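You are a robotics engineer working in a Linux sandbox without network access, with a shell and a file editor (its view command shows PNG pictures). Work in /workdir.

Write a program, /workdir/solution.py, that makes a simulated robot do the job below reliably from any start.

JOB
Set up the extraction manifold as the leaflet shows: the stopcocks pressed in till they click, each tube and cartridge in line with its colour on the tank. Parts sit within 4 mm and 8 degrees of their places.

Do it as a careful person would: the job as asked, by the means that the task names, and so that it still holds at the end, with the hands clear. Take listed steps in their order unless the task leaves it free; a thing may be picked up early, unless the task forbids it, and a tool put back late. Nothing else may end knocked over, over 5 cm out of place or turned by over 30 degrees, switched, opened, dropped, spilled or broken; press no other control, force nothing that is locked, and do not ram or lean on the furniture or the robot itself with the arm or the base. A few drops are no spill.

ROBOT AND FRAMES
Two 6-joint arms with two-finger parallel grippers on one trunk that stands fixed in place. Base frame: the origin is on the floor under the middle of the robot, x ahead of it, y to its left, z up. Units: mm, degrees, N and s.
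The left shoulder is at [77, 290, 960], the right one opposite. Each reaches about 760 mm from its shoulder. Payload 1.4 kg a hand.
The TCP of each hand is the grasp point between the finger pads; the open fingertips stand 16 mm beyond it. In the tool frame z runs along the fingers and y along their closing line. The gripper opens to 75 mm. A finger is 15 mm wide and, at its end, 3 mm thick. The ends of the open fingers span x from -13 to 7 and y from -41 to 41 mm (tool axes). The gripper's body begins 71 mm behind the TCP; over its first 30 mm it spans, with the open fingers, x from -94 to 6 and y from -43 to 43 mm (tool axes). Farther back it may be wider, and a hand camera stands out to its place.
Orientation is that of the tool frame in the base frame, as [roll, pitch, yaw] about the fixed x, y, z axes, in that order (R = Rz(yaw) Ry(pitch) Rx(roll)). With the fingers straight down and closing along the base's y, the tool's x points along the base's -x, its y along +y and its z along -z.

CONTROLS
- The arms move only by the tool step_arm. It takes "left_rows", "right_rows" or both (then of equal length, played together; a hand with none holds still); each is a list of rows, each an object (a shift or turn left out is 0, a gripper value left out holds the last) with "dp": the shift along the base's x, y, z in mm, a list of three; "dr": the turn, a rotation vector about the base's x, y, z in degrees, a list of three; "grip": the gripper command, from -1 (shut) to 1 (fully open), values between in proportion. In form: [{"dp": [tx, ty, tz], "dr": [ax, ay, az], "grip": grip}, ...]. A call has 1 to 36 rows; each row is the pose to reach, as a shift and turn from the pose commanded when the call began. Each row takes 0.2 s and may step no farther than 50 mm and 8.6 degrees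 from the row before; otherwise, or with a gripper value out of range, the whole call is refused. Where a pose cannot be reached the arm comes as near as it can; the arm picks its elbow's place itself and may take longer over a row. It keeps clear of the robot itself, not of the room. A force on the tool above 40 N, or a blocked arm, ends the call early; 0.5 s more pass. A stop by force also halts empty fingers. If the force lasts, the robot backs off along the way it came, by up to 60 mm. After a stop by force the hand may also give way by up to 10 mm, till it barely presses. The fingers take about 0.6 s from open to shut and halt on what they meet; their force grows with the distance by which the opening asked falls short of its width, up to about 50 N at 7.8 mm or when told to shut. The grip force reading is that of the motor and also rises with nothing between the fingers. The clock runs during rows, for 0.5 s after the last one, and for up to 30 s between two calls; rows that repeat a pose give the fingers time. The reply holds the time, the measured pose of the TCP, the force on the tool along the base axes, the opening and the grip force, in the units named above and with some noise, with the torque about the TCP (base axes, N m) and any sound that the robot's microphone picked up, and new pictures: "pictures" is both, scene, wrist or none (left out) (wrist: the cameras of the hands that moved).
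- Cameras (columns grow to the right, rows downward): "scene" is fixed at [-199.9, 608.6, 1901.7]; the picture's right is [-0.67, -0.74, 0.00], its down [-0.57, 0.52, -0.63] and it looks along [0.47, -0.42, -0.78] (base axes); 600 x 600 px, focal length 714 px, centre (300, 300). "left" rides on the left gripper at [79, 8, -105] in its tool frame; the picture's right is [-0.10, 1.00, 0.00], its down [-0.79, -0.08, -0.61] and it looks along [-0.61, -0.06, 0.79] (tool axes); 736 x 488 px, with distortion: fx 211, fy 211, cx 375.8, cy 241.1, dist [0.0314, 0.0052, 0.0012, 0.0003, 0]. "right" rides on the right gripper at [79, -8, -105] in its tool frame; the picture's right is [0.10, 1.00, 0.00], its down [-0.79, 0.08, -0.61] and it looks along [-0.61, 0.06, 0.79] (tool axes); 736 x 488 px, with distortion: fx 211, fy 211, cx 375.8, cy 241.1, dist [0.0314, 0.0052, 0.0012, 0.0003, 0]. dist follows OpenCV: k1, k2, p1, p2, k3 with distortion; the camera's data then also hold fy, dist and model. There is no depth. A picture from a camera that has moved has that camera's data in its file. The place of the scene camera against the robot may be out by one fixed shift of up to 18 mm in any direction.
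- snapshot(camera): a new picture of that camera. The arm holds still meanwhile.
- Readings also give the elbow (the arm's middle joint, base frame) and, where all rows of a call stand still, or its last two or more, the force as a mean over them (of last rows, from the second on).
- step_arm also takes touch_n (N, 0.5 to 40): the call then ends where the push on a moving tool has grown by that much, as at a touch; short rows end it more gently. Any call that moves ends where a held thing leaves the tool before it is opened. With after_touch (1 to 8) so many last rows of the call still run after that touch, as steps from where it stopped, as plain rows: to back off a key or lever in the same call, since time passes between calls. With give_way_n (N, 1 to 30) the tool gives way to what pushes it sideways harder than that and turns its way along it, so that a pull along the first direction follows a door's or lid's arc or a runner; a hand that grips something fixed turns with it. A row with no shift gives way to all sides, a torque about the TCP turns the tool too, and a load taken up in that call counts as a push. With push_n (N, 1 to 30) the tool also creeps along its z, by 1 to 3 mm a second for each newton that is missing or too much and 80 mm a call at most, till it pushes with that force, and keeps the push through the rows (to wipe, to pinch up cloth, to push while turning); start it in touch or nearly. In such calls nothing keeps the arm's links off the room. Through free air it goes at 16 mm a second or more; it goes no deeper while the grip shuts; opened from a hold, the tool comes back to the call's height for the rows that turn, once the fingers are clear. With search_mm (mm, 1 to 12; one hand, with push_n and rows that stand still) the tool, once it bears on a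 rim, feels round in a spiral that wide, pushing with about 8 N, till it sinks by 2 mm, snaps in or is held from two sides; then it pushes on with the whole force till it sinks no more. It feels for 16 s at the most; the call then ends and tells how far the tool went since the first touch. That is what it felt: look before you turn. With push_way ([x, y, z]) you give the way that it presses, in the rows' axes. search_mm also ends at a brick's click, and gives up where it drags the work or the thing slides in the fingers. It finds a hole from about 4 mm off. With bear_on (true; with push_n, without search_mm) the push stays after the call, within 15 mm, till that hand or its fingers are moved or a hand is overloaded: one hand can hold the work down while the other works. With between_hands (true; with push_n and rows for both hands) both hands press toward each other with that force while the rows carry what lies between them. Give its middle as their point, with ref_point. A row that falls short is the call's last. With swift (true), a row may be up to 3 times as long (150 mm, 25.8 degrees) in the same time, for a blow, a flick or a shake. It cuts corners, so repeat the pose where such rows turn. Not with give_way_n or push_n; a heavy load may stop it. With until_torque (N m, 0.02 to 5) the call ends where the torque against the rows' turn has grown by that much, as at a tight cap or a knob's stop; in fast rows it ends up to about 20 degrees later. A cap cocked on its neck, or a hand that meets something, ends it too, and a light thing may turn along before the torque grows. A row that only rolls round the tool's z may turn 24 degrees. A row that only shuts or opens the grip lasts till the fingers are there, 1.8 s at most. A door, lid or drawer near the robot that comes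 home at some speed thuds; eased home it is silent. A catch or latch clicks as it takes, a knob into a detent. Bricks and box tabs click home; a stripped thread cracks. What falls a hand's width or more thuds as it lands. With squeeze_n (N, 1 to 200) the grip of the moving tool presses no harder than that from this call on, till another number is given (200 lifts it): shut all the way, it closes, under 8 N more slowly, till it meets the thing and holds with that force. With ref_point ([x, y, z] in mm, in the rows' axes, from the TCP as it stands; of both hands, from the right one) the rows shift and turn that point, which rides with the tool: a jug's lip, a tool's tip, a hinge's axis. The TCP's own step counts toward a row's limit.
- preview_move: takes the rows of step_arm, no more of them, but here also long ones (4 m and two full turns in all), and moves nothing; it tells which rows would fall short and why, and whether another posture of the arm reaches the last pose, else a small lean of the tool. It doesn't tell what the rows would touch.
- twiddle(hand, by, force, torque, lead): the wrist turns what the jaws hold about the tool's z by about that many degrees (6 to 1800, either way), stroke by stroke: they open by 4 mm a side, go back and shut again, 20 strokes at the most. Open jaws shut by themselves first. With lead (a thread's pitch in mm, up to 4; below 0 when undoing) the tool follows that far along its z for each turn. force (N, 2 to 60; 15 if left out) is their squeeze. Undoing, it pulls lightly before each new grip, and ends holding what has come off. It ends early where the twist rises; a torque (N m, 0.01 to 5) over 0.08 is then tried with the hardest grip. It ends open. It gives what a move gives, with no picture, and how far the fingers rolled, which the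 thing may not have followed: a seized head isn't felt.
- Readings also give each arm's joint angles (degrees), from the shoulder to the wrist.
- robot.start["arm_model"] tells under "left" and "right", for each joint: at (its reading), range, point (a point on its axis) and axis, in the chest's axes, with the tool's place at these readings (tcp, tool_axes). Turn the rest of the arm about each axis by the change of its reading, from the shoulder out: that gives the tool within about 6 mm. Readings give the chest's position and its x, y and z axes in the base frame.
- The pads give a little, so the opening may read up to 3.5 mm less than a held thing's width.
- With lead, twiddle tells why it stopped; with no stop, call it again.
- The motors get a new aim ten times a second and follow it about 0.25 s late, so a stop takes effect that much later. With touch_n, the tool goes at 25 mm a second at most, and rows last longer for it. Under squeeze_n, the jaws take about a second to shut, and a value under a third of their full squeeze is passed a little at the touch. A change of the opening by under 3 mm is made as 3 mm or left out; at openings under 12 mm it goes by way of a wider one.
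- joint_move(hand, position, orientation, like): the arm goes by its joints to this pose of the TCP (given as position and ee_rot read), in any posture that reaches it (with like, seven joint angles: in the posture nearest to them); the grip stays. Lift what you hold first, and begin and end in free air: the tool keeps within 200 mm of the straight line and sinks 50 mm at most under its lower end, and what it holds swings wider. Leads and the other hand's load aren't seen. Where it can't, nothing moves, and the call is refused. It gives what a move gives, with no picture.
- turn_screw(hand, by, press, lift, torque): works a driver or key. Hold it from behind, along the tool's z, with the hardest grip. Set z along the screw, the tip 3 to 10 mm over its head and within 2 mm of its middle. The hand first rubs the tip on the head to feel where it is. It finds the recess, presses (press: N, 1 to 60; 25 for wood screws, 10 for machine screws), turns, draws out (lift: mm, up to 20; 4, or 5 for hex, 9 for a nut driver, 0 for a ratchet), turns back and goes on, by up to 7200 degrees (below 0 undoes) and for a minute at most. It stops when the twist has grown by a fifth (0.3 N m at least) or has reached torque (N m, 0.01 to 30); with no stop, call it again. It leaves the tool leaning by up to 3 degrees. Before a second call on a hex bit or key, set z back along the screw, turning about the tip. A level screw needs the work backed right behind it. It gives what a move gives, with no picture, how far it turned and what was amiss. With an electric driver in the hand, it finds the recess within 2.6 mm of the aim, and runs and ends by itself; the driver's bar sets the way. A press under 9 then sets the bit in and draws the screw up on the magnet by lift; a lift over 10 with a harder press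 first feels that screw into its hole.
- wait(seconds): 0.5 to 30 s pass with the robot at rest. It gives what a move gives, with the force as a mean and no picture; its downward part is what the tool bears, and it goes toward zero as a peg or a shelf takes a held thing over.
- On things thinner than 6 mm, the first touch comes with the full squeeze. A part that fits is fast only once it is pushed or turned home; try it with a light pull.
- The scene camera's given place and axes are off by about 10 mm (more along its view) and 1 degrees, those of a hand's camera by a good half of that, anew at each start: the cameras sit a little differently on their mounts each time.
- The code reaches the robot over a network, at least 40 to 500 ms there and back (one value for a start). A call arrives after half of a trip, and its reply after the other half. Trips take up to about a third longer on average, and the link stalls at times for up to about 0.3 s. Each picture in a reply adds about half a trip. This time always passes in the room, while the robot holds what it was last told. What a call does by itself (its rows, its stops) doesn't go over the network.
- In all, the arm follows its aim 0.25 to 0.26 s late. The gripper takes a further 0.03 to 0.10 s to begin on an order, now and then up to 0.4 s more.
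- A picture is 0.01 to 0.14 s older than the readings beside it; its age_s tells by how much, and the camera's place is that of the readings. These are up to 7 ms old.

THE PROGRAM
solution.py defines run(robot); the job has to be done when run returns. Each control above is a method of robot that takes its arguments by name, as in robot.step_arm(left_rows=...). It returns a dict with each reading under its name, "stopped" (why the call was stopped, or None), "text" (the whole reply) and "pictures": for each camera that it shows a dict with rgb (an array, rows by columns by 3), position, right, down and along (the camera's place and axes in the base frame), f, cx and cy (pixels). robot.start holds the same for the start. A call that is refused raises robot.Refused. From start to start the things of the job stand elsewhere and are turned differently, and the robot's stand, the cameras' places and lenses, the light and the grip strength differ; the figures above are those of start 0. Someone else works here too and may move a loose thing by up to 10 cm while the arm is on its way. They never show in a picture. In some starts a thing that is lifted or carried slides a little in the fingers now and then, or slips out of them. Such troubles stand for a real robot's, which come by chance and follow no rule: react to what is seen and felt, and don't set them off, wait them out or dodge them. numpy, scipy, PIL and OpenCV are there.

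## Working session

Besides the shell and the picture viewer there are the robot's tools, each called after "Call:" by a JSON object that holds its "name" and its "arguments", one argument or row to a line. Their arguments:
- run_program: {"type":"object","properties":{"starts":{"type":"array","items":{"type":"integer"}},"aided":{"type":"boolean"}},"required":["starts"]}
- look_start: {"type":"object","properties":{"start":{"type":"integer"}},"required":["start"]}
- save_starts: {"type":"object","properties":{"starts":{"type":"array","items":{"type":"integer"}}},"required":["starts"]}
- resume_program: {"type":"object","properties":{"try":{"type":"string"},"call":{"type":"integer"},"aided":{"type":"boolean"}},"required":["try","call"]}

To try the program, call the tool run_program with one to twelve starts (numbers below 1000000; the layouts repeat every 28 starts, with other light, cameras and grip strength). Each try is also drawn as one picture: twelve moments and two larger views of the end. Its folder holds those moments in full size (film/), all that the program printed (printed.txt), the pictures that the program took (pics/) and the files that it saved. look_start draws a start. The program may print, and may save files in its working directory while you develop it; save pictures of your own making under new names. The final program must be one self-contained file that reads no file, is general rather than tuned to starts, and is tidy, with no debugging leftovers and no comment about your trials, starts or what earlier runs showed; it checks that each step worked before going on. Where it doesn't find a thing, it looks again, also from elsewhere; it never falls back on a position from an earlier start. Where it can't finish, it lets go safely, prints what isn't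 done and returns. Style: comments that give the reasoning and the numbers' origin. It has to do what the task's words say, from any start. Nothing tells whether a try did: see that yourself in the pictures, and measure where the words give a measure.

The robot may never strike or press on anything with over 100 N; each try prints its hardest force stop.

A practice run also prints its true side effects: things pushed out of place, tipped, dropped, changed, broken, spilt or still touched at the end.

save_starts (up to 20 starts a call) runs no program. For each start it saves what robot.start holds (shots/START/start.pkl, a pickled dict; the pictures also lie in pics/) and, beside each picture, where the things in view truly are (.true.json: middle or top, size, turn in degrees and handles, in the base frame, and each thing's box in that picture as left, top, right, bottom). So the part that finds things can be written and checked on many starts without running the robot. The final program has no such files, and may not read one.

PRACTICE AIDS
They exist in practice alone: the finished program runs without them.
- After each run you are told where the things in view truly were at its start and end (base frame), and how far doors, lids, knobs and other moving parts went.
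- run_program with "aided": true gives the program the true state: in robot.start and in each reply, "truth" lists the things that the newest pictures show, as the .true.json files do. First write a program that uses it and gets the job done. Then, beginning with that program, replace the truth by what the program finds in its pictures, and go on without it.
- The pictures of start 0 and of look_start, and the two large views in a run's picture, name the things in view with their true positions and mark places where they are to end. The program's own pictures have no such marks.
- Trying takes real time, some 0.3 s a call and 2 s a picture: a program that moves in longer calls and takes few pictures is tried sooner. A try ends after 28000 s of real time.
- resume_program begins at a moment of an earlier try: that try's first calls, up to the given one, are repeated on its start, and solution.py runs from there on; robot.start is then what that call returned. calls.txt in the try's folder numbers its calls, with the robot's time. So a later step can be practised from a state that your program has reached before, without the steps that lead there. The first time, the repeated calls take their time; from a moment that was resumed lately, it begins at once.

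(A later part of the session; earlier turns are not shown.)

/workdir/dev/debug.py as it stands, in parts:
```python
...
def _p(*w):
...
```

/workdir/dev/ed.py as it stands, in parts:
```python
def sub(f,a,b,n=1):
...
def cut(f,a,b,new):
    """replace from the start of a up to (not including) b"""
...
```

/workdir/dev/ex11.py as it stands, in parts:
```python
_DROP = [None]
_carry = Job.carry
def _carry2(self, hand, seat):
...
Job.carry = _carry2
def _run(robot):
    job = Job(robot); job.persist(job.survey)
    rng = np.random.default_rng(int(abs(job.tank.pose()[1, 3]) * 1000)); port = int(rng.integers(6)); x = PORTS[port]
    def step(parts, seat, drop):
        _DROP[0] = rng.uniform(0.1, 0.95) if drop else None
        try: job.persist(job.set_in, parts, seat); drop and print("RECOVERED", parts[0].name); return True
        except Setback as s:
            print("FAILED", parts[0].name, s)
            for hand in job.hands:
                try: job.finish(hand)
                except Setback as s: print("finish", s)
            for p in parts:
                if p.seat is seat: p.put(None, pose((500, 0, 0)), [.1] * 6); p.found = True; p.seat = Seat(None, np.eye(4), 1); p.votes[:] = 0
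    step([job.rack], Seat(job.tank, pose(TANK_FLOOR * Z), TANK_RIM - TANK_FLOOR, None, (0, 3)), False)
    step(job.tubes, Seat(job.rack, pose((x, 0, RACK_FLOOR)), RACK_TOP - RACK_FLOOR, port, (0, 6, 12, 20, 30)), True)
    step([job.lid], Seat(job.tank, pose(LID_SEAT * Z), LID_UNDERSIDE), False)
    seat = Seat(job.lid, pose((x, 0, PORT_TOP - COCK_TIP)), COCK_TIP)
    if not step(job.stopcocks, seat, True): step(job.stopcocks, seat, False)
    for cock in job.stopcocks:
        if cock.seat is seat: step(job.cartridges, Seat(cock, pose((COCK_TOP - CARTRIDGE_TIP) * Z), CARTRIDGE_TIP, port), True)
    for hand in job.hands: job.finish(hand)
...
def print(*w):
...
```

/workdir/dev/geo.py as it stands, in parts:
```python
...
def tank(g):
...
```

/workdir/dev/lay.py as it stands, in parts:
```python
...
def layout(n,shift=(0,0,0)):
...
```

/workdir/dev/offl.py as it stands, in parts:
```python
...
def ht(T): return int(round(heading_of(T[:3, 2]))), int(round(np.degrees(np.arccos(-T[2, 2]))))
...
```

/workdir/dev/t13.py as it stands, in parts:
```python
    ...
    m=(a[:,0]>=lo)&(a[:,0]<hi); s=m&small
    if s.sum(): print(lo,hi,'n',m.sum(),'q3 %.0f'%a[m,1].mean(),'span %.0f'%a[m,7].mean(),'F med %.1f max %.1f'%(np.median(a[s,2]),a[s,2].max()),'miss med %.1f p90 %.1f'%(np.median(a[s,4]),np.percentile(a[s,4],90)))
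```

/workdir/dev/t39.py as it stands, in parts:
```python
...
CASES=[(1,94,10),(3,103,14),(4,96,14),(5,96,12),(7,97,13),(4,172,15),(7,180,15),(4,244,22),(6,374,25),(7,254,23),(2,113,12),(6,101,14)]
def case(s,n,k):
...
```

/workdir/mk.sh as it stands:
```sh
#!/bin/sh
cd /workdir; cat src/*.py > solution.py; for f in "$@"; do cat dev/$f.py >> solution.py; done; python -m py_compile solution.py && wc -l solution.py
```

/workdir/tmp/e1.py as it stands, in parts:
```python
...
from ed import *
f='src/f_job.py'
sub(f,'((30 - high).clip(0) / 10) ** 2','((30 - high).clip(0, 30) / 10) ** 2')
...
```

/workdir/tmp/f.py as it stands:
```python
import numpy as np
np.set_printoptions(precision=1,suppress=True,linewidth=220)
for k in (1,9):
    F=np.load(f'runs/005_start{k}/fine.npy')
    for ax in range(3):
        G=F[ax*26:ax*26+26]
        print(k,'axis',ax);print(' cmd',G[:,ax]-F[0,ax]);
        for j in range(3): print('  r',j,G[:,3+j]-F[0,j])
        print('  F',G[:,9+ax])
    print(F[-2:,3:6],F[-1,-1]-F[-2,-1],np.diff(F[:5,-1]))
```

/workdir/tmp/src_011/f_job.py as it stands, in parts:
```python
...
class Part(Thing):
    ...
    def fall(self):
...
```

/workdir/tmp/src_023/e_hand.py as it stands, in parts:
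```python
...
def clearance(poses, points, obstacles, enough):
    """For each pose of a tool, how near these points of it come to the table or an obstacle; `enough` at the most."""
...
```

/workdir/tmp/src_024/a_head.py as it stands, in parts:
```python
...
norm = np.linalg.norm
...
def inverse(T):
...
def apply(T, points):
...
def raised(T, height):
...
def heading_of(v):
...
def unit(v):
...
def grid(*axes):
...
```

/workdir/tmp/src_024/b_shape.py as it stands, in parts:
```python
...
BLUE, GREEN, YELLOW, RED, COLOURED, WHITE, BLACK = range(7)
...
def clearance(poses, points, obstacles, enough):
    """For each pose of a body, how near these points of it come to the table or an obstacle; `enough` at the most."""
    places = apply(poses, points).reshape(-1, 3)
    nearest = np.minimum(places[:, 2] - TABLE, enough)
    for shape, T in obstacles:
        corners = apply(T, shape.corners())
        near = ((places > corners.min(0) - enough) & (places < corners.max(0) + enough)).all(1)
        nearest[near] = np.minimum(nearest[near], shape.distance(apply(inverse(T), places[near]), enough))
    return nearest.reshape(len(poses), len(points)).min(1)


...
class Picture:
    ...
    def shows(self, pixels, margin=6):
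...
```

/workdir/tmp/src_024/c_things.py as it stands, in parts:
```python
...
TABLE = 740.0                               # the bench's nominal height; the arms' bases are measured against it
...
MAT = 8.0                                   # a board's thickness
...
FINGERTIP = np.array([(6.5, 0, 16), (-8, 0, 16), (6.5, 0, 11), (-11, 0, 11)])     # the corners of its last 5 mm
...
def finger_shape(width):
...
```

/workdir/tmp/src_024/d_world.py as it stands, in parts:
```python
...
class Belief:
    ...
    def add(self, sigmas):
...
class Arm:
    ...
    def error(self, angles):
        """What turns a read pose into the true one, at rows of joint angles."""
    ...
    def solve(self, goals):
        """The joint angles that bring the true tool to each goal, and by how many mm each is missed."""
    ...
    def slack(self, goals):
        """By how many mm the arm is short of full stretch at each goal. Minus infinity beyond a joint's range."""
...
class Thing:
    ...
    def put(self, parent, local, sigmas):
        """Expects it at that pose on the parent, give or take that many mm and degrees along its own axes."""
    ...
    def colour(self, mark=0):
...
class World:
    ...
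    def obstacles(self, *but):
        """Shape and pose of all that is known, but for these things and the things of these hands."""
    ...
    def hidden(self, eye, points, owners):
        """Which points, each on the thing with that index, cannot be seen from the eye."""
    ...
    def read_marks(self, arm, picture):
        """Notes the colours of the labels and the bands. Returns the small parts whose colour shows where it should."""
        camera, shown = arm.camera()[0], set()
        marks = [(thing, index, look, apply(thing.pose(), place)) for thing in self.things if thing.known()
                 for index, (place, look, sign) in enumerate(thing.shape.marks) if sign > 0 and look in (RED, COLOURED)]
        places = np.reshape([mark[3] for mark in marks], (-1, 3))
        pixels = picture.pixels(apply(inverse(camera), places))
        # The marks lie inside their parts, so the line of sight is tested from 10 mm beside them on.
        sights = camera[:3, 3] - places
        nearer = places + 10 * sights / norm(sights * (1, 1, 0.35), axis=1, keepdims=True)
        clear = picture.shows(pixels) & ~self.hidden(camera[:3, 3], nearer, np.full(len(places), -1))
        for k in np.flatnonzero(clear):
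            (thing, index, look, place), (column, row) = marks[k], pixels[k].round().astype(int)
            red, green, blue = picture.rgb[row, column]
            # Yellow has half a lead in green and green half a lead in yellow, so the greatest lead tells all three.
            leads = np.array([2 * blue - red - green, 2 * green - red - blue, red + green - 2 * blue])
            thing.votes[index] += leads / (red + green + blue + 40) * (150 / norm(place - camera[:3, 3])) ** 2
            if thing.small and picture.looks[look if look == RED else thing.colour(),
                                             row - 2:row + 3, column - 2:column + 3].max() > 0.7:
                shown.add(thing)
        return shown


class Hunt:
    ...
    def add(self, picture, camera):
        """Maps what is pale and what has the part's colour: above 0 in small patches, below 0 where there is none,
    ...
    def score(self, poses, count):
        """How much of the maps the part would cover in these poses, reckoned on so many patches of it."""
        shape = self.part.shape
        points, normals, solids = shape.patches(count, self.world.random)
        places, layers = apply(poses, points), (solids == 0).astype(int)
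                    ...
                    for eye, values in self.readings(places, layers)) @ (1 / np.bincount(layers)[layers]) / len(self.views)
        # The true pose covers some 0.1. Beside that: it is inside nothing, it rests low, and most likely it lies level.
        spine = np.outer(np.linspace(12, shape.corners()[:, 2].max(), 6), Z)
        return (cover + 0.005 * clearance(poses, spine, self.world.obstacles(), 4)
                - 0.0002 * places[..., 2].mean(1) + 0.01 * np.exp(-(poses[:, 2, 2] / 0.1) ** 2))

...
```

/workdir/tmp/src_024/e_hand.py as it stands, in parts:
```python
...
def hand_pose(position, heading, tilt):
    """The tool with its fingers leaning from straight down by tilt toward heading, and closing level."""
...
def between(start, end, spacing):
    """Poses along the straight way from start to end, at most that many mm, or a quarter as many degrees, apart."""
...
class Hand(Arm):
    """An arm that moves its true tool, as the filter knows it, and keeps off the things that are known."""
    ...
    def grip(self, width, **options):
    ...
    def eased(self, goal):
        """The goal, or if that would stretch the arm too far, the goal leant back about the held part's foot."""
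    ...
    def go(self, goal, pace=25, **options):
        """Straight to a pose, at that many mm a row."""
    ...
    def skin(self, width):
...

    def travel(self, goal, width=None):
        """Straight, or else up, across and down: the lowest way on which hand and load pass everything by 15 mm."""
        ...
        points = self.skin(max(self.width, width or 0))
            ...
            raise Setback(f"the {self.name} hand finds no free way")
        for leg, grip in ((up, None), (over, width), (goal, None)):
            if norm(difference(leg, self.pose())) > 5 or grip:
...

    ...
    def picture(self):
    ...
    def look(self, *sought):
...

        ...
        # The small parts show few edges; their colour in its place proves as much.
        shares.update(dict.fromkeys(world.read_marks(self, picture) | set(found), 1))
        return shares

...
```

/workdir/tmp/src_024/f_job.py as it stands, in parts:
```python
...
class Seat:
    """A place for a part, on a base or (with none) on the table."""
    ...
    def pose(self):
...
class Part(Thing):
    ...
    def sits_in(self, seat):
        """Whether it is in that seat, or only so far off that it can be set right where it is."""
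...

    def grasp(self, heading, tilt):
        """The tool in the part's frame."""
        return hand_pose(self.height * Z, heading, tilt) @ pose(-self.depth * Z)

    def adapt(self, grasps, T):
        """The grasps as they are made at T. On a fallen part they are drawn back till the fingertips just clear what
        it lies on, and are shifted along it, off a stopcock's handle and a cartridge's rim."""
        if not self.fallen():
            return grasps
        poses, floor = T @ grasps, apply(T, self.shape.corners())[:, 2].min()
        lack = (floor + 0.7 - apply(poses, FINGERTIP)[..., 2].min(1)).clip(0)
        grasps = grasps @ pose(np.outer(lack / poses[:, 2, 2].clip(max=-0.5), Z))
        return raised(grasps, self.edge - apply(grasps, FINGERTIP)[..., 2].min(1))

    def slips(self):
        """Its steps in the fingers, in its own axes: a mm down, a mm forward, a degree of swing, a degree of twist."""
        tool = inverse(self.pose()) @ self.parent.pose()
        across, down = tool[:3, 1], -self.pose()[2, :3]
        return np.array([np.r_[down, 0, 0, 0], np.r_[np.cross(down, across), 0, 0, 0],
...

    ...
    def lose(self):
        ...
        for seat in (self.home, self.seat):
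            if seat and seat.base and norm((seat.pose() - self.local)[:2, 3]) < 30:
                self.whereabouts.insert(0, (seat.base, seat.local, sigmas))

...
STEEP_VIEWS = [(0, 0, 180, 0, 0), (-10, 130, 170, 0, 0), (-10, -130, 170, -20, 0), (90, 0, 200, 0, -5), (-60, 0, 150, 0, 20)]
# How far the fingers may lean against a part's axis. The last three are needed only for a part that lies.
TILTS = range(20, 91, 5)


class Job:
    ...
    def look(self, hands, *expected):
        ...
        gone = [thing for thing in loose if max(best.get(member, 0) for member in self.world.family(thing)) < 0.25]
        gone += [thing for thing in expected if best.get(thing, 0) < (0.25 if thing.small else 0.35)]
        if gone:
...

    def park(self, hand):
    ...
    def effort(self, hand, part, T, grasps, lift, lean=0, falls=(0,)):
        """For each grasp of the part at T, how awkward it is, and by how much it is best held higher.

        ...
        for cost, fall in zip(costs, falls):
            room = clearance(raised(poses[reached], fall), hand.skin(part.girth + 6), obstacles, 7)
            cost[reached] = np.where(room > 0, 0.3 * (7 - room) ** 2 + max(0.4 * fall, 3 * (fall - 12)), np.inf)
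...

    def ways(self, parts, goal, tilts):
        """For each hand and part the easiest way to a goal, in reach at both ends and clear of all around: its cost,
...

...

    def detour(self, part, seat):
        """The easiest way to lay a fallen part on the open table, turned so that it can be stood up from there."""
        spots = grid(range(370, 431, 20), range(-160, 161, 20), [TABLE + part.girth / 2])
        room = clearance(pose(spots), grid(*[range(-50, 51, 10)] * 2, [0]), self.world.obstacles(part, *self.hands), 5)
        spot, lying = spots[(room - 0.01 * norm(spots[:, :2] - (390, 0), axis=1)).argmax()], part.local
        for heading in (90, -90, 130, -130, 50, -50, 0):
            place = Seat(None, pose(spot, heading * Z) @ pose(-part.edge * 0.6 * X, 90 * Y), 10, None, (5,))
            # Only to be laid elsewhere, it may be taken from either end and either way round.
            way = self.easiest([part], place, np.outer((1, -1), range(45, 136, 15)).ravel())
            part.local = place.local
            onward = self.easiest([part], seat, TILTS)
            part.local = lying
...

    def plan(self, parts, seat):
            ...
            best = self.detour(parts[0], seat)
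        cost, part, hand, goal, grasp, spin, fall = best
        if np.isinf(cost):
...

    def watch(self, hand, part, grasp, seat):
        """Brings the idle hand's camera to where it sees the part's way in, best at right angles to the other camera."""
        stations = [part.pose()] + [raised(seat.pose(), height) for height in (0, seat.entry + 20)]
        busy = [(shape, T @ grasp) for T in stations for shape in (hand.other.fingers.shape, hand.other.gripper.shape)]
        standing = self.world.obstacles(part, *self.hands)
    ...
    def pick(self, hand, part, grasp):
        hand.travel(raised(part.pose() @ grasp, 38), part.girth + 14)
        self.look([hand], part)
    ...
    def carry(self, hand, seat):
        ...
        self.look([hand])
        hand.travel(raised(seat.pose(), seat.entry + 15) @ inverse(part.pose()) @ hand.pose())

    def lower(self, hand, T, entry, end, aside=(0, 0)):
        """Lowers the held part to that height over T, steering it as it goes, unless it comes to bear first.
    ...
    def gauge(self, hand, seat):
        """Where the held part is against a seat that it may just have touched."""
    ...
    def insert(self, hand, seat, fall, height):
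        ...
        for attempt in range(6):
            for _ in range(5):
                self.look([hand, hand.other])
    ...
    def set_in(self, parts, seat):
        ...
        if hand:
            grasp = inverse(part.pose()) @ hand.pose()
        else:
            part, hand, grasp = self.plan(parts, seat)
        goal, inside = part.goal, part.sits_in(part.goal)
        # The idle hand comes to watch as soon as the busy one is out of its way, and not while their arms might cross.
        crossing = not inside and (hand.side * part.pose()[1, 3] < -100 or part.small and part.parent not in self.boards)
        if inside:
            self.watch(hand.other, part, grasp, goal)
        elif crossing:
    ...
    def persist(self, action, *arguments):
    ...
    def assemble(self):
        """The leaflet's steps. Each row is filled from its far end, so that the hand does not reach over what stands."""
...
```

```bash
cd /workdir/dev; export OMP_NUM_THREADS=1 OPENBLAS_NUM_THREADS=1; python - <<'E'
from ed import *
cut('src/f_job.py','    def grasp(self, heading, tilt):','    def slips(self):','''    def grasp(self, heading, tilt):
        """The tool in the part's frame, or a stack of such grasps."""
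        grasps = hand_pose(self.height * Z, heading, tilt) @ pose(-self.depth * Z)
        if not self.fallen():
            return grasps
        # Where it lies, the fingertips reach 5.5 mm past its axis, which all but takes them to the table. They keep
        # off a stopcock's handle and a cartridge's rim.
        across = grasps[:, :3, 2] * (1, 1, 0)
        past = np.einsum("nki,ni->nk", apply(grasps, FINGERTIP), unit(across)).max(1)
        grasps = grasps @ pose(np.outer((5.5 - past) / norm(across, axis=1), Z))
        return raised(grasps, self.edge - apply(grasps, FINGERTIP)[..., 2].min(1))

    def span(self, grasps):
        """How far apart fingers that are 15 mm wide first meet it. Closing askew on it, they swivel it square."""
        sine = np.abs(grasps[..., 2, 1]).max(initial=0)
        return (self.girth + 15 * sine) / np.sqrt(1 - sine ** 2)

''')
sub('src/f_job.py','hand.skin(part.girth + 6), obstacles, 7)','hand.skin(part.span(grasps) + 6), obstacles, 7)')
cut('src/f_job.py','    def ways(self, parts, goal, tilts):','        cost, part, hand, goal, grasp, spin, fall = best','''    def ways(self, parts, goal, tilts, swivel):
        """For each hand and part the easiest way to a goal, in reach at both ends and clear of all around: its cost,
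        the part, the hand, the goal, the grasp, by how much the part arrives turned, and its fall."""
        headings = np.arange(-90, 270, 10.0)
        grasps = parts[0].grasp(*grid(tilts, headings).T[::-1])
        spins = (headings - headings[:, None] + 180) % 360 - 180
        for hand in self.hands:
            at_goal, falls = (v.reshape(len(tilts), 1, -1) for v in self.effort(
                hand, parts[0], goal.pose(), grasps, goal.entry + 10, 6, goal.falls))
            for part in parts:
                T, picks = part.pose(), grasps
                if swivel:
                    gripped = pose((part.edge + 5) * Z)
                    picks = gripped @ pose(degrees=swivel * T[2, :3]) @ inverse(gripped) @ grasps
                # Beside a fallen part the fingers may stop 3.5 mm short, on a board's edge say, and still grip it.
                at_pick = self.effort(hand, part, T, picks, 15 if part.sits_in(goal) else 45, 0, [3.5 * part.fallen()])[0]
                total = at_pick.reshape(len(tilts), -1, 1) + at_goal
                if part.fallen() and goal.base:
                    # From a level hand the camera looks up and sees the part against the room's clutter.
                    total += ((tilts[:, None, None] - 50).clip(0) / 7) ** 2
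                elif part in self.stopcocks and not part.fallen():
                    # Its handle has to be between the fingers or under them.
                    total[:, (np.abs(headings - 90) > 50) & (np.abs(headings - 90) < 150)] = np.inf
                    # The steeper the hand, the harder it can press: 25 N at 45 degrees, 35 N at 30. A second press needs that.
                    total += 3 * part.sits_in(goal) * tilts[:, None, None]
                if part.keyed and goal.base:
                    # If need be, a stopcock is set in its port turned, and then turned as far as may be by each new grasp.
                    total += np.where(spins == 0, 0, 300 + np.abs(spins) / (10 if part.fallen() else 1) if part.small else np.inf)
                t, p, s = np.unravel_index(total.argmin(), total.shape)
                yield total.min(), part, hand, goal, picks[t * len(headings) + p], spins[p, s], falls[t, 0, s]

    def easiest(self, parts, goal, tilts, swivel=0):
        return min(self.ways(parts, goal, np.array(tilts, float), swivel), key=lambda way: way[0])

    def rescue(self, part, seat):
        """The way for a fallen part: to its seat if that is easy, or else to the open table, laid so as to make it easy."""
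        tilts, lying = range(35, 91, 5), part.local
        direct = self.easiest([part], seat, tilts)
        # On something white, its clear end does not show, so it might be the other way round.
        easy = direct[4][2, 2] < -np.cos(np.radians(72)) and apply(part.pose(), part.edge * Z)[2] < TABLE + MAT + 15
        if np.isfinite(direct[0]) and (easy or part.goal and not part.goal.base):
            return direct
        spots = grid(range(380, 441, 20), range(-160, 161, 20), [TABLE + part.girth / 2])
        room = clearance(pose(spots), grid(*[range(-50, 51, 10)] * 2, [0]), self.world.obstacles(part, *self.hands), 5)
        spot, places = spots[(room - 0.01 * norm(spots[:, :2] - (410, 0), axis=1)).argmax()], []
        for heading in (90, 115, 140, -90, -115, -140):
            part.local = pose(spot, heading * Z) @ pose(-0.6 * part.edge * X, 90 * Y)
            places.append((self.easiest([part], seat, tilts)[0], heading, Seat(None, part.local, 10, None, (3,))))
        part.local = lying
        for swivel in (0, 25, -25, 50, -50):
            for onward, _, place in sorted(places):
                # Only to be laid elsewhere, it may be taken from either end and either way round.
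                way = self.easiest([part], place, np.outer((1, -1), range(45, 136, 15)).ravel(), swivel)
                if np.isfinite(way[0] + onward):
                    return way
        return direct

    def plan(self, parts, seat):
        """Chooses one of the parts, the hand, the grasp, the goal and the fall."""
        fallen = parts[0].fallen()
        best = self.rescue(parts[0], seat) if fallen else self.easiest(parts, seat, range(20, 76, 5))
''')
sub('src/f_job.py','''# How far the fingers may lean against a part's axis. The last three are needed only for a part that lies.
TILTS = range(20, 91, 5)
''','')
sub('src/f_job.py','38), part.girth + 14)','38), part.span(grasp) + 14)')
sub('src/f_job.py','''        hand.travel(raised(seat.pose(), seat.entry + 15) @ inverse(part.pose()) @ hand.pose())
''','''        over = raised(seat.pose(), seat.entry + 15) @ inverse(part.pose()) @ hand.pose()
        if part.small and part.home.base in self.boards and seat is not part.home:
            # What is carried low over the open table falls little and stays in reach if it slips. So it leaves its
            # row toward the robot, and rises only in front of the tank and its gauge.
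            back = pose(-50 * (part not in self.stopcocks) * part.home.pose()[:3, 1]) @ hand.pose()
            front = raised(pose(-95 * self.tank.pose()[:3, 1]) @ over, back[2, 3] - over[2, 3])
            if (hand.slack(between(back, front, 50)) > hand.SLACK).all():
                hand.travel(back, descend=False)
                hand.travel(front, descend=False)
        hand.travel(over)
''')
sub('src/e_hand.py','def travel(self, goal, width=None):','def travel(self, goal, width=None, descend=True):')
sub('src/e_hand.py','''        for leg, grip in ((up, None), (over, width), (goal, None)):''','''        for leg, grip in ((up, None), (over, width), (goal if descend else over, None)):''')
sub('src/f_job.py','[:2, 3]) < 30:','[:2, 3]) < 100:')
sub('dev/t38.py','''    for _ in range(5):''','''    part.goal=None
    for _ in range(5):''')
E
cat > t41.py <<'E'
"""kinematic dry run of the whole job: t41.py layouts"""
from lay import *
LOG=[]
def _go(self,goal,pace=25,width=None,**k):
    goal=self.eased(goal); way=between(self.pose(),goal,25); a,miss=self.solve(way)
    if self.held: LOG.append((self.held.pose()[:3,3],(goal@inverse(self.pose())@self.held.pose())[:3,3],miss.max(),a))
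    self.angles=a[-1]; self.reading=inverse(self.error(a[-1:]))[0]@goal
    if width is not None: self.width=width; self.fingers.shape=finger_shape(width)
Hand.go=_go
Hand.settle=lambda s,g,w:s.go(g)
def _grip(s,w,**k): s.width=w or s.part_girth; s.fingers.shape=finger_shape(s.width)
Hand.grip=_grip
def _press(s,m): s.held.clicked=True
Hand.press=_press
Job.look=lambda s,*a:None
def _insert(s,hand,seat,fall,h): hand.go(raised(seat.pose(),fall)@inverse(hand.held.pose())@hand.pose()); return True
Job.insert=_insert
_pick=Job.pick
def _pick2(s,hand,part,g): hand.part_girth=part.girth-1; _pick(s,hand,part,g)
Job.pick=_pick2
_carry=Job.carry; OUT=[]
def _carry2(s,hand,seat):
    LOG.clear(); _carry(s,hand,seat); p=hand.held
    long=max(LOG,key=lambda l:norm((l[1]-l[0])[:2])); a=np.vstack([l[3] for l in LOG])
    OUT.append('%s%s%d z%.0f-%.0f%s'%(p.name[0],hand.name[0].upper(),len(LOG),long[0][2]-TABLE,long[1][2]-TABLE,' MISS%.0f'%max(l[2] for l in LOG) if max(l[2] for l in LOG)>1 else ''))
    if VERB: print(OUT[-1],[l[1].round().astype(int).tolist() for l in LOG],a.min(0).round(),a.max(0).round())
Job.carry=_carry2; VERB=0
def sim(n):
    job,cols=layout(n); OUT.clear()
    for name,parts in (('tube',job.tubes),('cartridge',job.cartridges)):
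        for k,i in enumerate(cols[name]): parts[i].votes[0,k//2]=1
    for k in range(6): job.tank.votes[k,k//2]=1
    job.survey=job.inspect=lambda:None
    for h in job.hands: job.park(h)
    try: job.assemble()
    except Setback as e: OUT.append('FAIL')
    print('%2d'%n,'|'.join(OUT[1:7]+OUT[8:]),flush=True)
if __name__=='__main__':
    VERB='v' in sys.argv
    for n in sys.argv[1:]:
        if n!='v': t=time.time(); sim(int(n))
    print('%.0fs'%(time.time()-t))
E
cd ..; ./mk.sh; cd dev; python t41.py 3 v
```

```text
1727 solution.py
rR4 z149-149 [[549, -246, 793], [549, -246, 889], [549, 60, 889], [549, 60, 880]] [  3.  15.  48.  -6.  78. -10.] [ 41.  46. 113.  38. 110.  18.]
tL7 z149-149 [[536, 267, 793], [536, 267, 805], [512, 223, 805], [512, 223, 889], [444, -24, 889], [539, -34, 885], [539, -34, 825]] [  5.   9.  45.  -1.  65. -28.] [ 35.  46. 114.  49.  99.  10.]
tL7 z65-65 [[534, 387, 793], [534, 387, 805], [485, 377, 805], [447, 6, 805], [447, 6, 889], [542, -4, 889], [542, -4, 825]] [-10.   8.  42.   9.  90.   1.] [ 43.  46. 119.  55. 113.  30.]
tL7 z65-65 [[535, 347, 793], [535, 347, 805], [486, 337, 805], [451, 36, 805], [451, 36, 889], [545, 26, 889], [545, 26, 825]] [-6. 12. 43. 17. 87. -4.] [ 37.  45. 112.  57. 102.  17.]
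tL7 z125-53 [[533, 467, 793], [533, 467, 865], [495, 434, 865], [458, 103, 793], [458, 103, 889], [552, 93, 889], [552, 93, 825]] [-19.  14.  42.  27.  88.  -3.] [ 26.  44. 104.  63.  92.   4.]
tL7 z65-65 [[536, 307, 793], [536, 307, 805], [486, 297, 805], [461, 133, 805], [461, 133, 889], [555, 123, 889], [555, 123, 825]] [-1. 16. 48. 26. 90.  0.] [ 23.  41. 105.  61.  94.   6.]
tL7 z65-65 [[533, 427, 793], [533, 427, 805], [483, 426, 805], [464, 163, 805], [464, 163, 889], [558, 153, 889], [558, 153, 825]] [-18.   8.  71.  10.  86.  -5.] [ 24.  30. 119.  42. 108.  22.]
lL4 z149-149 [[408, 365, 793], [408, 365, 889], [549, 60, 889], [549, 60, 882]] [-14.  -2.  61.   1.  77. -19.] [ 27.  40. 134.  43.  97.   9.]
sL5 z57-57 [[377, -144, 797], [464, 163, 797], [464, 163, 905], [558, 153, 905], [558, 153, 899]] [ 14.  17.  64.  13.  79. -19.] [ 57.  52. 111.  49. 103.  23.]
sL5 z57-57 [[376, -184, 797], [461, 133, 797], [461, 133, 905], [555, 123, 905], [555, 123, 899]] [19. 10. 65. -5. 85. -6.] [ 62.  56. 123.  28. 115.  34.]
sR5 z57-57 [[375, -224, 797], [458, 103, 797], [458, 103, 905], [552, 93, 905], [552, 93, 899]] [ 11.   2.  60. -51.  83.  -5.] [ 53.  48. 165.  20. 121.  25.]
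sR6 z81-81 [[375, -264, 797], [375, -264, 821], [451, 36, 821], [451, 36, 1013], [545, 26, 1013], [545, 26, 899]] [ -0.  -4.  44. -13.  71. -23.] [ 44.  45. 150.  54. 103.  15.]
sR6 z93-93 [[374, -304, 797], [374, -304, 833], [447, 6, 833], [447, 6, 905], [542, -4, 905], [542, -4, 899]] [ -7.  -7.  64. -14.  74. -20.] [ 43.  41. 151.  36. 108.  23.]
sR6 z105-105 [[373, -344, 797], [373, -344, 845], [444, -24, 845], [444, -24, 905], [539, -34, 905], [539, -34, 899]] [-12.  -5.  59.  -7.  78. -18.] [ 40.  43. 146.  46. 110.  31.]
cR6 z101-101 [[438, -345, 793], [438, -345, 841], [414, -301, 841], [464, 163, 841], [464, 163, 925], [558, 153, 925]] [ -4. -11.  56. -59.  88.  -1.] [ 50.  48. 158.  10. 111.  10.]
cR6 z101-89 [[440, -225, 793], [440, -225, 841], [416, -181, 841], [461, 133, 829], [461, 133, 901], [555, 123, 923]] [ 12.  -6.  59. -58.  63. -13.] [ 42.  46. 156.  12. 103.   6.]
cR7 z101-101 [[440, -265, 793], [440, -265, 805], [415, -221, 805], [415, -221, 841], [458, 103, 841], [458, 103, 913], [552, 93, 923]] [  3. -10.  58. -47.  63. -17.] [ 40.  44. 156.  20.  95.   3.]
cR6 z65-53 [[442, -145, 793], [442, -145, 805], [399, -119, 805], [451, 36, 793], [451, 36, 925], [545, 26, 925]] [ 26.   4.  67. -21.  90.  -0.] [ 42.  35. 139.  27. 110.  17.]
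cR7 z101-101 [[439, -305, 793], [439, -305, 805], [423, -258, 805], [423, -258, 841], [447, 6, 841], [447, 6, 901], [542, -4, 923]] [ -1.  -7.  63. -25.  61. -28.] [ 32.  37. 146.  36.  98.   7.]
cR6 z65-53 [[441, -185, 793], [441, -185, 805], [410, -146, 805], [444, -24, 793], [444, -24, 889], [539, -34, 923]] [ 16.   4.  59. -14.  62. -32.] [ 29.  37. 136.  45.  94.   4.]
 3 tL7 z149-149|tL7 z65-65|tL7 z65-65|tL7 z125-53|tL7 z65-65|tL7 z65-65|sL5 z57-57|sL5 z57-57|sR5 z57-57|sR6 z81-81|sR6 z93-93|sR6 z105-105|cR6 z101-101|cR6 z101-89|cR7 z101-101|cR6 z65-53|cR7 z101-101|cR6 z65-53
101s
```

```bash
cd /workdir/dev; export OMP_NUM_THREADS=1 OPENBLAS_NUM_THREADS=1; python - <<'E'
from ed import *
cut('src/f_job.py','        over = raised(seat.pose(), seat.entry + 15) @ inverse(part.pose()) @ hand.pose()\n','    def lower(self','''        grasp = inverse(part.pose()) @ hand.pose()
        detour = self.detour(part, seat) @ grasp
        if len(detour) and (hand.slack(between(*detour, 50)) > hand.SLACK).all():
            for goal in detour:
                hand.travel(goal, descend=False)
        hand.travel(raised(seat.pose(), seat.entry + 15) @ grasp)

''')
sub('src/f_job.py','''    def watch(self, hand, part, grasp, seat):''','''    def detour(self, part, seat):
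        """The poses by which a small part goes from its board to the tank: out of its row, and in front of the gauge.

        What is carried low over the open table falls little and stays in reach, should it slip."""
        home = part.home
        if not part.small or home.base not in self.boards or seat is home:
            return np.zeros((0, 4, 4))
        out = raised(pose(-50 * (part not in self.stopcocks) * home.base.pose()[:3, 1]) @ home.pose(), 45)
        return np.array([out, raised(pose(-100 * self.tank.pose()[:3, 1]) @ seat.pose(), out[2, 3] - seat.pose()[2, 3])])

    def watch(self, hand, part, grasp, seat):''')
sub('src/f_job.py','''        stations = [part.pose()] + [raised(seat.pose(), height) for height in (0, seat.entry + 20)]
''','''        stations = [part.pose()] + [raised(T, height) for T in self.detour(part, seat)[1:] for height in (0, 100)]
        stations += [raised(seat.pose(), height) for height in (0, seat.entry + 20)]
''')
sub('dev/t41.py','''    OUT.append('%s%s%d z%.0f-%.0f%s'%(p.name[0],hand.name[0].upper(),len(LOG),long[0][2]-TABLE,long[1][2]-TABLE,''','''    OUT.append('%s%s%.0f/%.0f r%.0f%s'%(p.name[0],hand.name[0].upper(),long[0][2]-TABLE,max(l[1][2] for l in LOG)-TABLE,min(l[4] for l in LOG),''')
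sub('dev/t41.py','miss.max(),a))','miss.max(),a,clearance(between(self.pose(),goal,10),self.skin(self.width),[(t.shape,t.pose()) for t in (self.other.fingers,self.other.gripper)],40).min()))')
E
sed -i 's/nearest = np.minimum(places\[:, 2\] - TABLE, enough)/&/' ../src/b_shape.py
sed -i 's/clearance(between(self.pose(),goal,10),self.skin(self.width),\[(t.shape,t.pose())/clearance(raised(between(self.pose(),goal,10),500),self.skin(self.width),[(t.shape,raised(t.pose(),500))/' t41.py
cd ..; ./mk.sh; cd dev; (python t41.py 3 20 0 > /tmp/a.txt & python t41.py 4 5 12 > /tmp/b.txt; wait); cat /tmp/a.txt /tmp/b.txt
```

```text
1734 solution.py
 3 tL65/149 r40|tL65/149 r40|tL65/149 r40|tL65/149 r40|tL65/149 r40|tL65/149 r40|sL57/165 r40|sL57/165 r40|sR57/165 r40|sR81/165 r40|sR81/165 r40|sR93/165 r40|cR185/185 r32|cR65/183 r31 MISS3|cR101/183 r30|cR65/185 r40|cR101/183 r39|cR65/183 r30
20 tL65/149 r40|tL65/149 r40|tL65/149 r40|tL65/149 r40|tL65/149 r40|tL65/149 r40|sL57/165 r40|sL57/165 r40|sL57/165 r40|sR57/165 r40|sR57/165 r39|sR57/165 r40|cL101/185 r40|cR185/185 r40|cR101/183 r25|cR65/185 r30|cR65/183 r27|cR65/183 r40
 0 tL149/149 r40|tL149/149 r40|tL149/149 r40|tL65/149 r40|tL65/149 r40|tL65/149 r40|sL57/165 r40|sR57/165 r36|sR57/165 r40|sR93/165 r40|sR105/165 r40|sR105/165 r40|cR65/185 r32|cR101/183 r40|cR101/183 r40|cR65/185 r40|cR65/209 r12|cR65/209 r12
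105s
 4 tL149/149 r40|tL149/149 r40|tL149/149 r40|tL149/149 r40|tL149/149 r40|tL77/149 r40|sR57/165 r40|sR57/165 r40|sR57/165 r40|sR57/165 r40|sR57/165 r40|sR57/165 r40|cR65/185 r38|cR65/197 r40|cR65/197 r40|cR65/185 r40|cR65/183 r40|cR65/183 r40
 5 tL149/149 r40|tL149/149 r40|tL149/149 r40|tL149/149 r40|tL149/149 r40|tL65/149 r40 MISS15|sL57/165 r40|sR69/165 r40|sR69/165 r40|sR57/165 r40|sR57/165 r40|sR81/165 r40|cR65/185 r40|cR65/183 r40|cR65/183 r40|cR65/185 r40|cR65/183 r40|cR65/183 r40
12 tL65/149 r40|tL65/149 r40|tL65/149 r40|tL65/149 r40|tL65/149 r40|tL65/149 r40|sL57/165 r40|sL57/165 r40|sR81/165 r40|sR57/165 r40|sR81/165 r40|sR105/165 r40|cR185/185 r32|cR65/183 r40 MISS13|cR185/185 r40|cR65/185 r35|cR101/183 r40|cR65/197 r40
104s
```

```bash
cd /workdir/dev; export OMP_NUM_THREADS=1 OPENBLAS_NUM_THREADS=1; python - <<'E'
from ed import *
sub('src/f_job.py','''        out = raised(pose(-50 * (part not in self.stopcocks) * home.base.pose()[:3, 1]) @ home.pose(), 45)
        return np.array([out, raised(pose(-100 * self.tank.pose()[:3, 1]) @ seat.pose(), out[2, 3] - seat.pose()[2, 3])])
''','''        out, front = raised(home.pose(), 45), pose(-100 * self.tank.pose()[:3, 1]) @ seat.pose()
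        if part not in self.stopcocks:
            behind = (out - front)[:3, 3] @ self.tank.pose()[:3, 1]
            out = pose(-np.clip(behind - 40, 50, 120) * home.base.pose()[:3, 1]) @ out
        return np.array([out, raised(front, out[2, 3] - front[2, 3])])
''')
sub('src/d_world.py','''Returns the small parts whose colour shows where it should."""
        camera, shown = arm.camera()[0], set()''','''Returns for each small part in view whether its colour shows."""
        camera, shown = arm.camera()[0], {}''')
sub('src/d_world.py','''            if thing.small and picture.looks[look if look == RED else thing.colour(),
                                             row - 2:row + 3, column - 2:column + 3].max() > 0.7:
                shown.add(thing)
''','''            if thing.small:
                shown[thing] = picture.looks[look if look == RED else thing.colour(),
                                             row - 2:row + 3, column - 2:column + 3].max() > 0.7
''')
sub('src/e_hand.py','''        shares.update(dict.fromkeys(world.read_marks(self, picture) | set(found), 1))
        return shares''','''        for part, shown in world.read_marks(self, picture).items():
            shares[part] = max(shares.get(part, 0), int(shown))
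        return shares | dict.fromkeys(found, 1)''')
sub('src/f_job.py','''        gone += [thing for thing in expected if best.get(thing, 0) < (0.25 if thing.small else 0.35)]''','''        # Of a small part only the coloured piece tells, and that may be hidden.
        gone += [thing for thing in expected if (best.get(thing, 1) < 0.25 if thing.small else best.get(thing, 0) < 0.35)]''')
sub('src/d_world.py','''it rests low, and most likely it lies level.''','''it rests low, most likely it lies level,
        # and it hardly stands on its head.''')
sub('src/d_world.py','''+ 0.01 * np.exp(-(poses[:, 2, 2] / 0.1) ** 2))''','''+ 0.01 * np.exp(-(poses[:, 2, 2] / 0.1) ** 2) - 0.04 * (poses[:, 2, 2] < -0.6))''')
cut('dev/ex11.py','_carry = Job.carry','def _run(robot):','''_send = Hand.send
def _send2(self, steps, width=None, **options):
    part = self.held
    if _DROP[0] is None or not part or not part.small or options: return _send(self, steps, width, **options)
    steps = np.array(steps, float); run = np.cumsum(norm(np.diff(np.vstack([np.zeros(3), steps[:, :3]]), axis=0), axis=1))
    if run[-1] < _DROP[0]:
        _DROP[0] -= run[-1]; return _send(self, steps, width)
    steps = steps[:np.searchsorted(run, _DROP[0]) + 2]; _DROP[0] = None; self.held = None
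    rows = [{"dp": s[:3].tolist(), "dr": s[3:].tolist(), "grip": -1 if k < len(steps) - 2 else 2 * (part.girth + 10) / 75 - 1} for k, s in enumerate(steps)]
    self.robot.step_arm(**{self.name + "_rows": rows}); self.grip(part.girth + 10); self.held = part
    _p("* dropped", part.name, self.world.things.index(part), part.pose()[:3, 3])
    self.grip(0)
Hand.send = _send2
''')
sub('dev/ex11.py','rng.uniform(0.1, 0.95) if drop','rng.uniform(50, 520) if drop')
sub('dev/ex11.py','''            for p in parts:
                if p.seat is seat: p.put(None, pose((500, 0, 0)), [.1] * 6); p.found = True; p.seat = Seat(None, np.eye(4), 1); p.votes[:] = 0
''','''            for p in parts:
                if p.seat is seat:
                    if not p.found: p.put(None, pose((500, 0, 0)), [.1] * 6); p.found = True
                    p.seat = Seat(None, np.eye(4), 1); bad = p.parent in (job.lid, job.rack)
                    if bad: raise
''')
sub('dev/ex11.py','''def _run(robot):
    job = Job(robot); job.persist(job.survey)''','''def _persist(self, action, *arguments):
    seen = []
    while True:
        try: return action(*arguments)
        except Setback as setback:
            print("Setback:", setback); seen.append(str(setback))
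            if seen.count(str(setback)) > 2 or len(seen) > 9: raise
Job.persist = _persist
def _run(robot):
    job = Job(robot); job.persist(job.survey)''')
E
cd ..; ./mk.sh; cd dev; (python t41.py 0 4 5 > /tmp/a.txt & (python t38.py s 3 430 -60; python t38.py t 12 430 150 ) > /tmp/b.txt; wait); cat /tmp/a.txt /tmp/b.txt; cat > t42.py <<'E'
from t39 import *
for s,n,k in CASES[:10]:
    if s==5 or (s,n)==(7,254): continue
    run,m,job,h,part=case(s,n,k); part.goal=None; t=time.time()
    if part in job.tubes: part.seat.falls=(0,6,12,20,30)
    try: p,h,g=job.plan([part],part.seat); print(s,n,part.name,h.name,ht(g),'span %.0f'%part.span(g),part.goal.base and part.goal.base.name,heading_of(part.goal.local[:3,2]).round(),'%.0fs'%(time.time()-t))
    except Setback as e: print(s,n,e,'%.0fs'%(time.time()-t))
E
python t42.py
```

```text
1740 solution.py
 0 tL65/149 r40|tL89/149 r40|tL89/149 r40|tL89/145 r40|tL77/149 r40|tL89/145 r40|sL57/165 r40|sR57/165 r36|sR57/165 r40|sR93/165 r40|sR105/165 r40|sR105/165 r40|cR65/185 r32|cR101/183 r40|cR101/183 r40|cR65/185 r40|cR65/209 r12|cR65/209 r12
 4 tL149/149 r40|tL149/149 r40|tL149/149 r40|tL89/145 r40|tL77/149 r40|tL89/145 r40|sR57/165 r40|sR57/165 r40|sR57/165 r40|sR57/165 r40|sR57/165 r40|sR57/165 r40|cR65/185 r38|cR65/197 r40|cR65/197 r40|cR65/185 r40|cR65/183 r40|cR65/183 r40
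 5 tL77/149 r40|tL149/149 r40|tL89/149 r32|tL89/145 r40|tL77/149 r40|tL89/145 r40 MISS7|sL57/165 r40|sR69/165 r40|sR69/165 r40|sR57/165 r40|sR57/165 r40|sR81/165 r40|cR65/185 r40|cR65/183 r40|cR65/183 r40|cR65/185 r40|cR65/183 r40|cR65/183 r40
116s
s 3 (430, -60) yaw 0 side 1 port 0 : L-160/135 lay-115 f3 q5,123,41>33,45,-80 | L-160/70 turn-80 q70,107,-58>-16,139,25 | L120/35 q43,66,-38>43,114,39
s 3 (430, -60) yaw 45 side -1 port 1 : L-30/105 lay-140 f3 q43,106,-82>36,72,71 | L-40/50 turn100 q53,129,-74>6,74,-13 | L40/50 q53,137,66>16,57,-32
s 3 (430, -60) yaw 90 side 1 port 2 : L-160/75 lay-140 f3 q45,78,-46>46,105,84 | L-160/50 turn-89 q53,129,-74>19,123,32 | L120/40 q40,60,-41>43,121,45
s 3 (430, -60) yaw 135 side -1 port 3 : R-20/50 turn109 q45,129,-77>30,124,35 | R80/75 q14,20,-44>-10,150,27
s 3 (430, -60) yaw 180 side 1 port 4 : R-160/75 lay-140 f3 q27,98,33>25,90,1 | L-160/50 turn-100 q53,129,-74>23,122,31 | L120/50 q30,52,-39>49,134,55
s 3 (430, -60) yaw 225 side -1 port 5 : L-10/65 turn70 q52,116,-74>-20,88,0 | R90/40 q36,65,-32>36,114,33
s 3 (430, -60) yaw 270 side 1 port 0 : R-160/90 lay-115 f3 q47,90,-54>52,90,-22 | L-160/70 turn-80 q70,107,-58>-16,139,25 | L120/35 q43,66,-38>43,114,39
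s 3 (430, -60) yaw 315 side -1 port 1 : R-20/90 lay-140 f3 q44,90,-99>52,90,1 | L-20/50 turn80 q53,129,-74>6,74,-13 | L40/40 q39,119,42>33,64,-34
71s
t 12 (430, 150) yaw 0 side 1 port 0 : L10/120 lay-140 f3 q2,101,19>37,58,-102 | L100/50 f12 q57,128,-70>-3,113,21
t 12 (430, 150) yaw 45 side -1 port 1 : L0/105 lay-140 f3 q28,104,-107>52,75,75 | L90/50 f12 q57,128,-70>-6,107,14
t 12 (430, 150) yaw 90 side 1 port 2 : L0/90 lay-140 f3 q38,89,-67>47,89,81 | L90/50 f12 q57,128,-70>-3,109,17
t 12 (430, 150) yaw 135 side -1 port 3 : L0/90 lay-140 f3 q38,89,-22>47,89,81 | L90/50 f12 q57,128,-70>3,115,23
t 12 (430, 150) yaw 180 side 1 port 4 : R0/45 lay-140 f3 q24,129,53>-33,91,1 | L90/50 f12 q57,128,-70>7,117,25
t 12 (430, 150) yaw 225 side -1 port 5 : L30/50 f12 q28,130,-83>8,64,-22
t 12 (430, 150) yaw 270 side 1 port 0 : L100/70 f20 q51,111,-46>-44,122,13
t 12 (430, 150) yaw 315 side -1 port 1 : L10/120 lay-140 f3 q-4,88,-21>37,58,-102 | L90/50 f12 q57,128,-70>-6,107,14
205s
1 94 tube left (22, 116) span 25 None -140.0 29s
3 103 the tube or its place is out of reach 36s
4 96 the tube or its place is out of reach 34s
7 97 tube left (-6, 102) span 25 None -140.0 27s
4 172 stopcock right (-50, 90) span 12 None -140.0 8s
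7 180 stopcock left (-40, 105) span 12 None -140.0 9s
4 244 the cartridge or its place is out of reach 18s
6 374 the cartridge or its place is out of reach 16s
```

```bash
cd /workdir; rm -rf runs/00* runs/01[0-5]_* ; ./mk.sh debug ex11
```

```text
1886 solution.py
```

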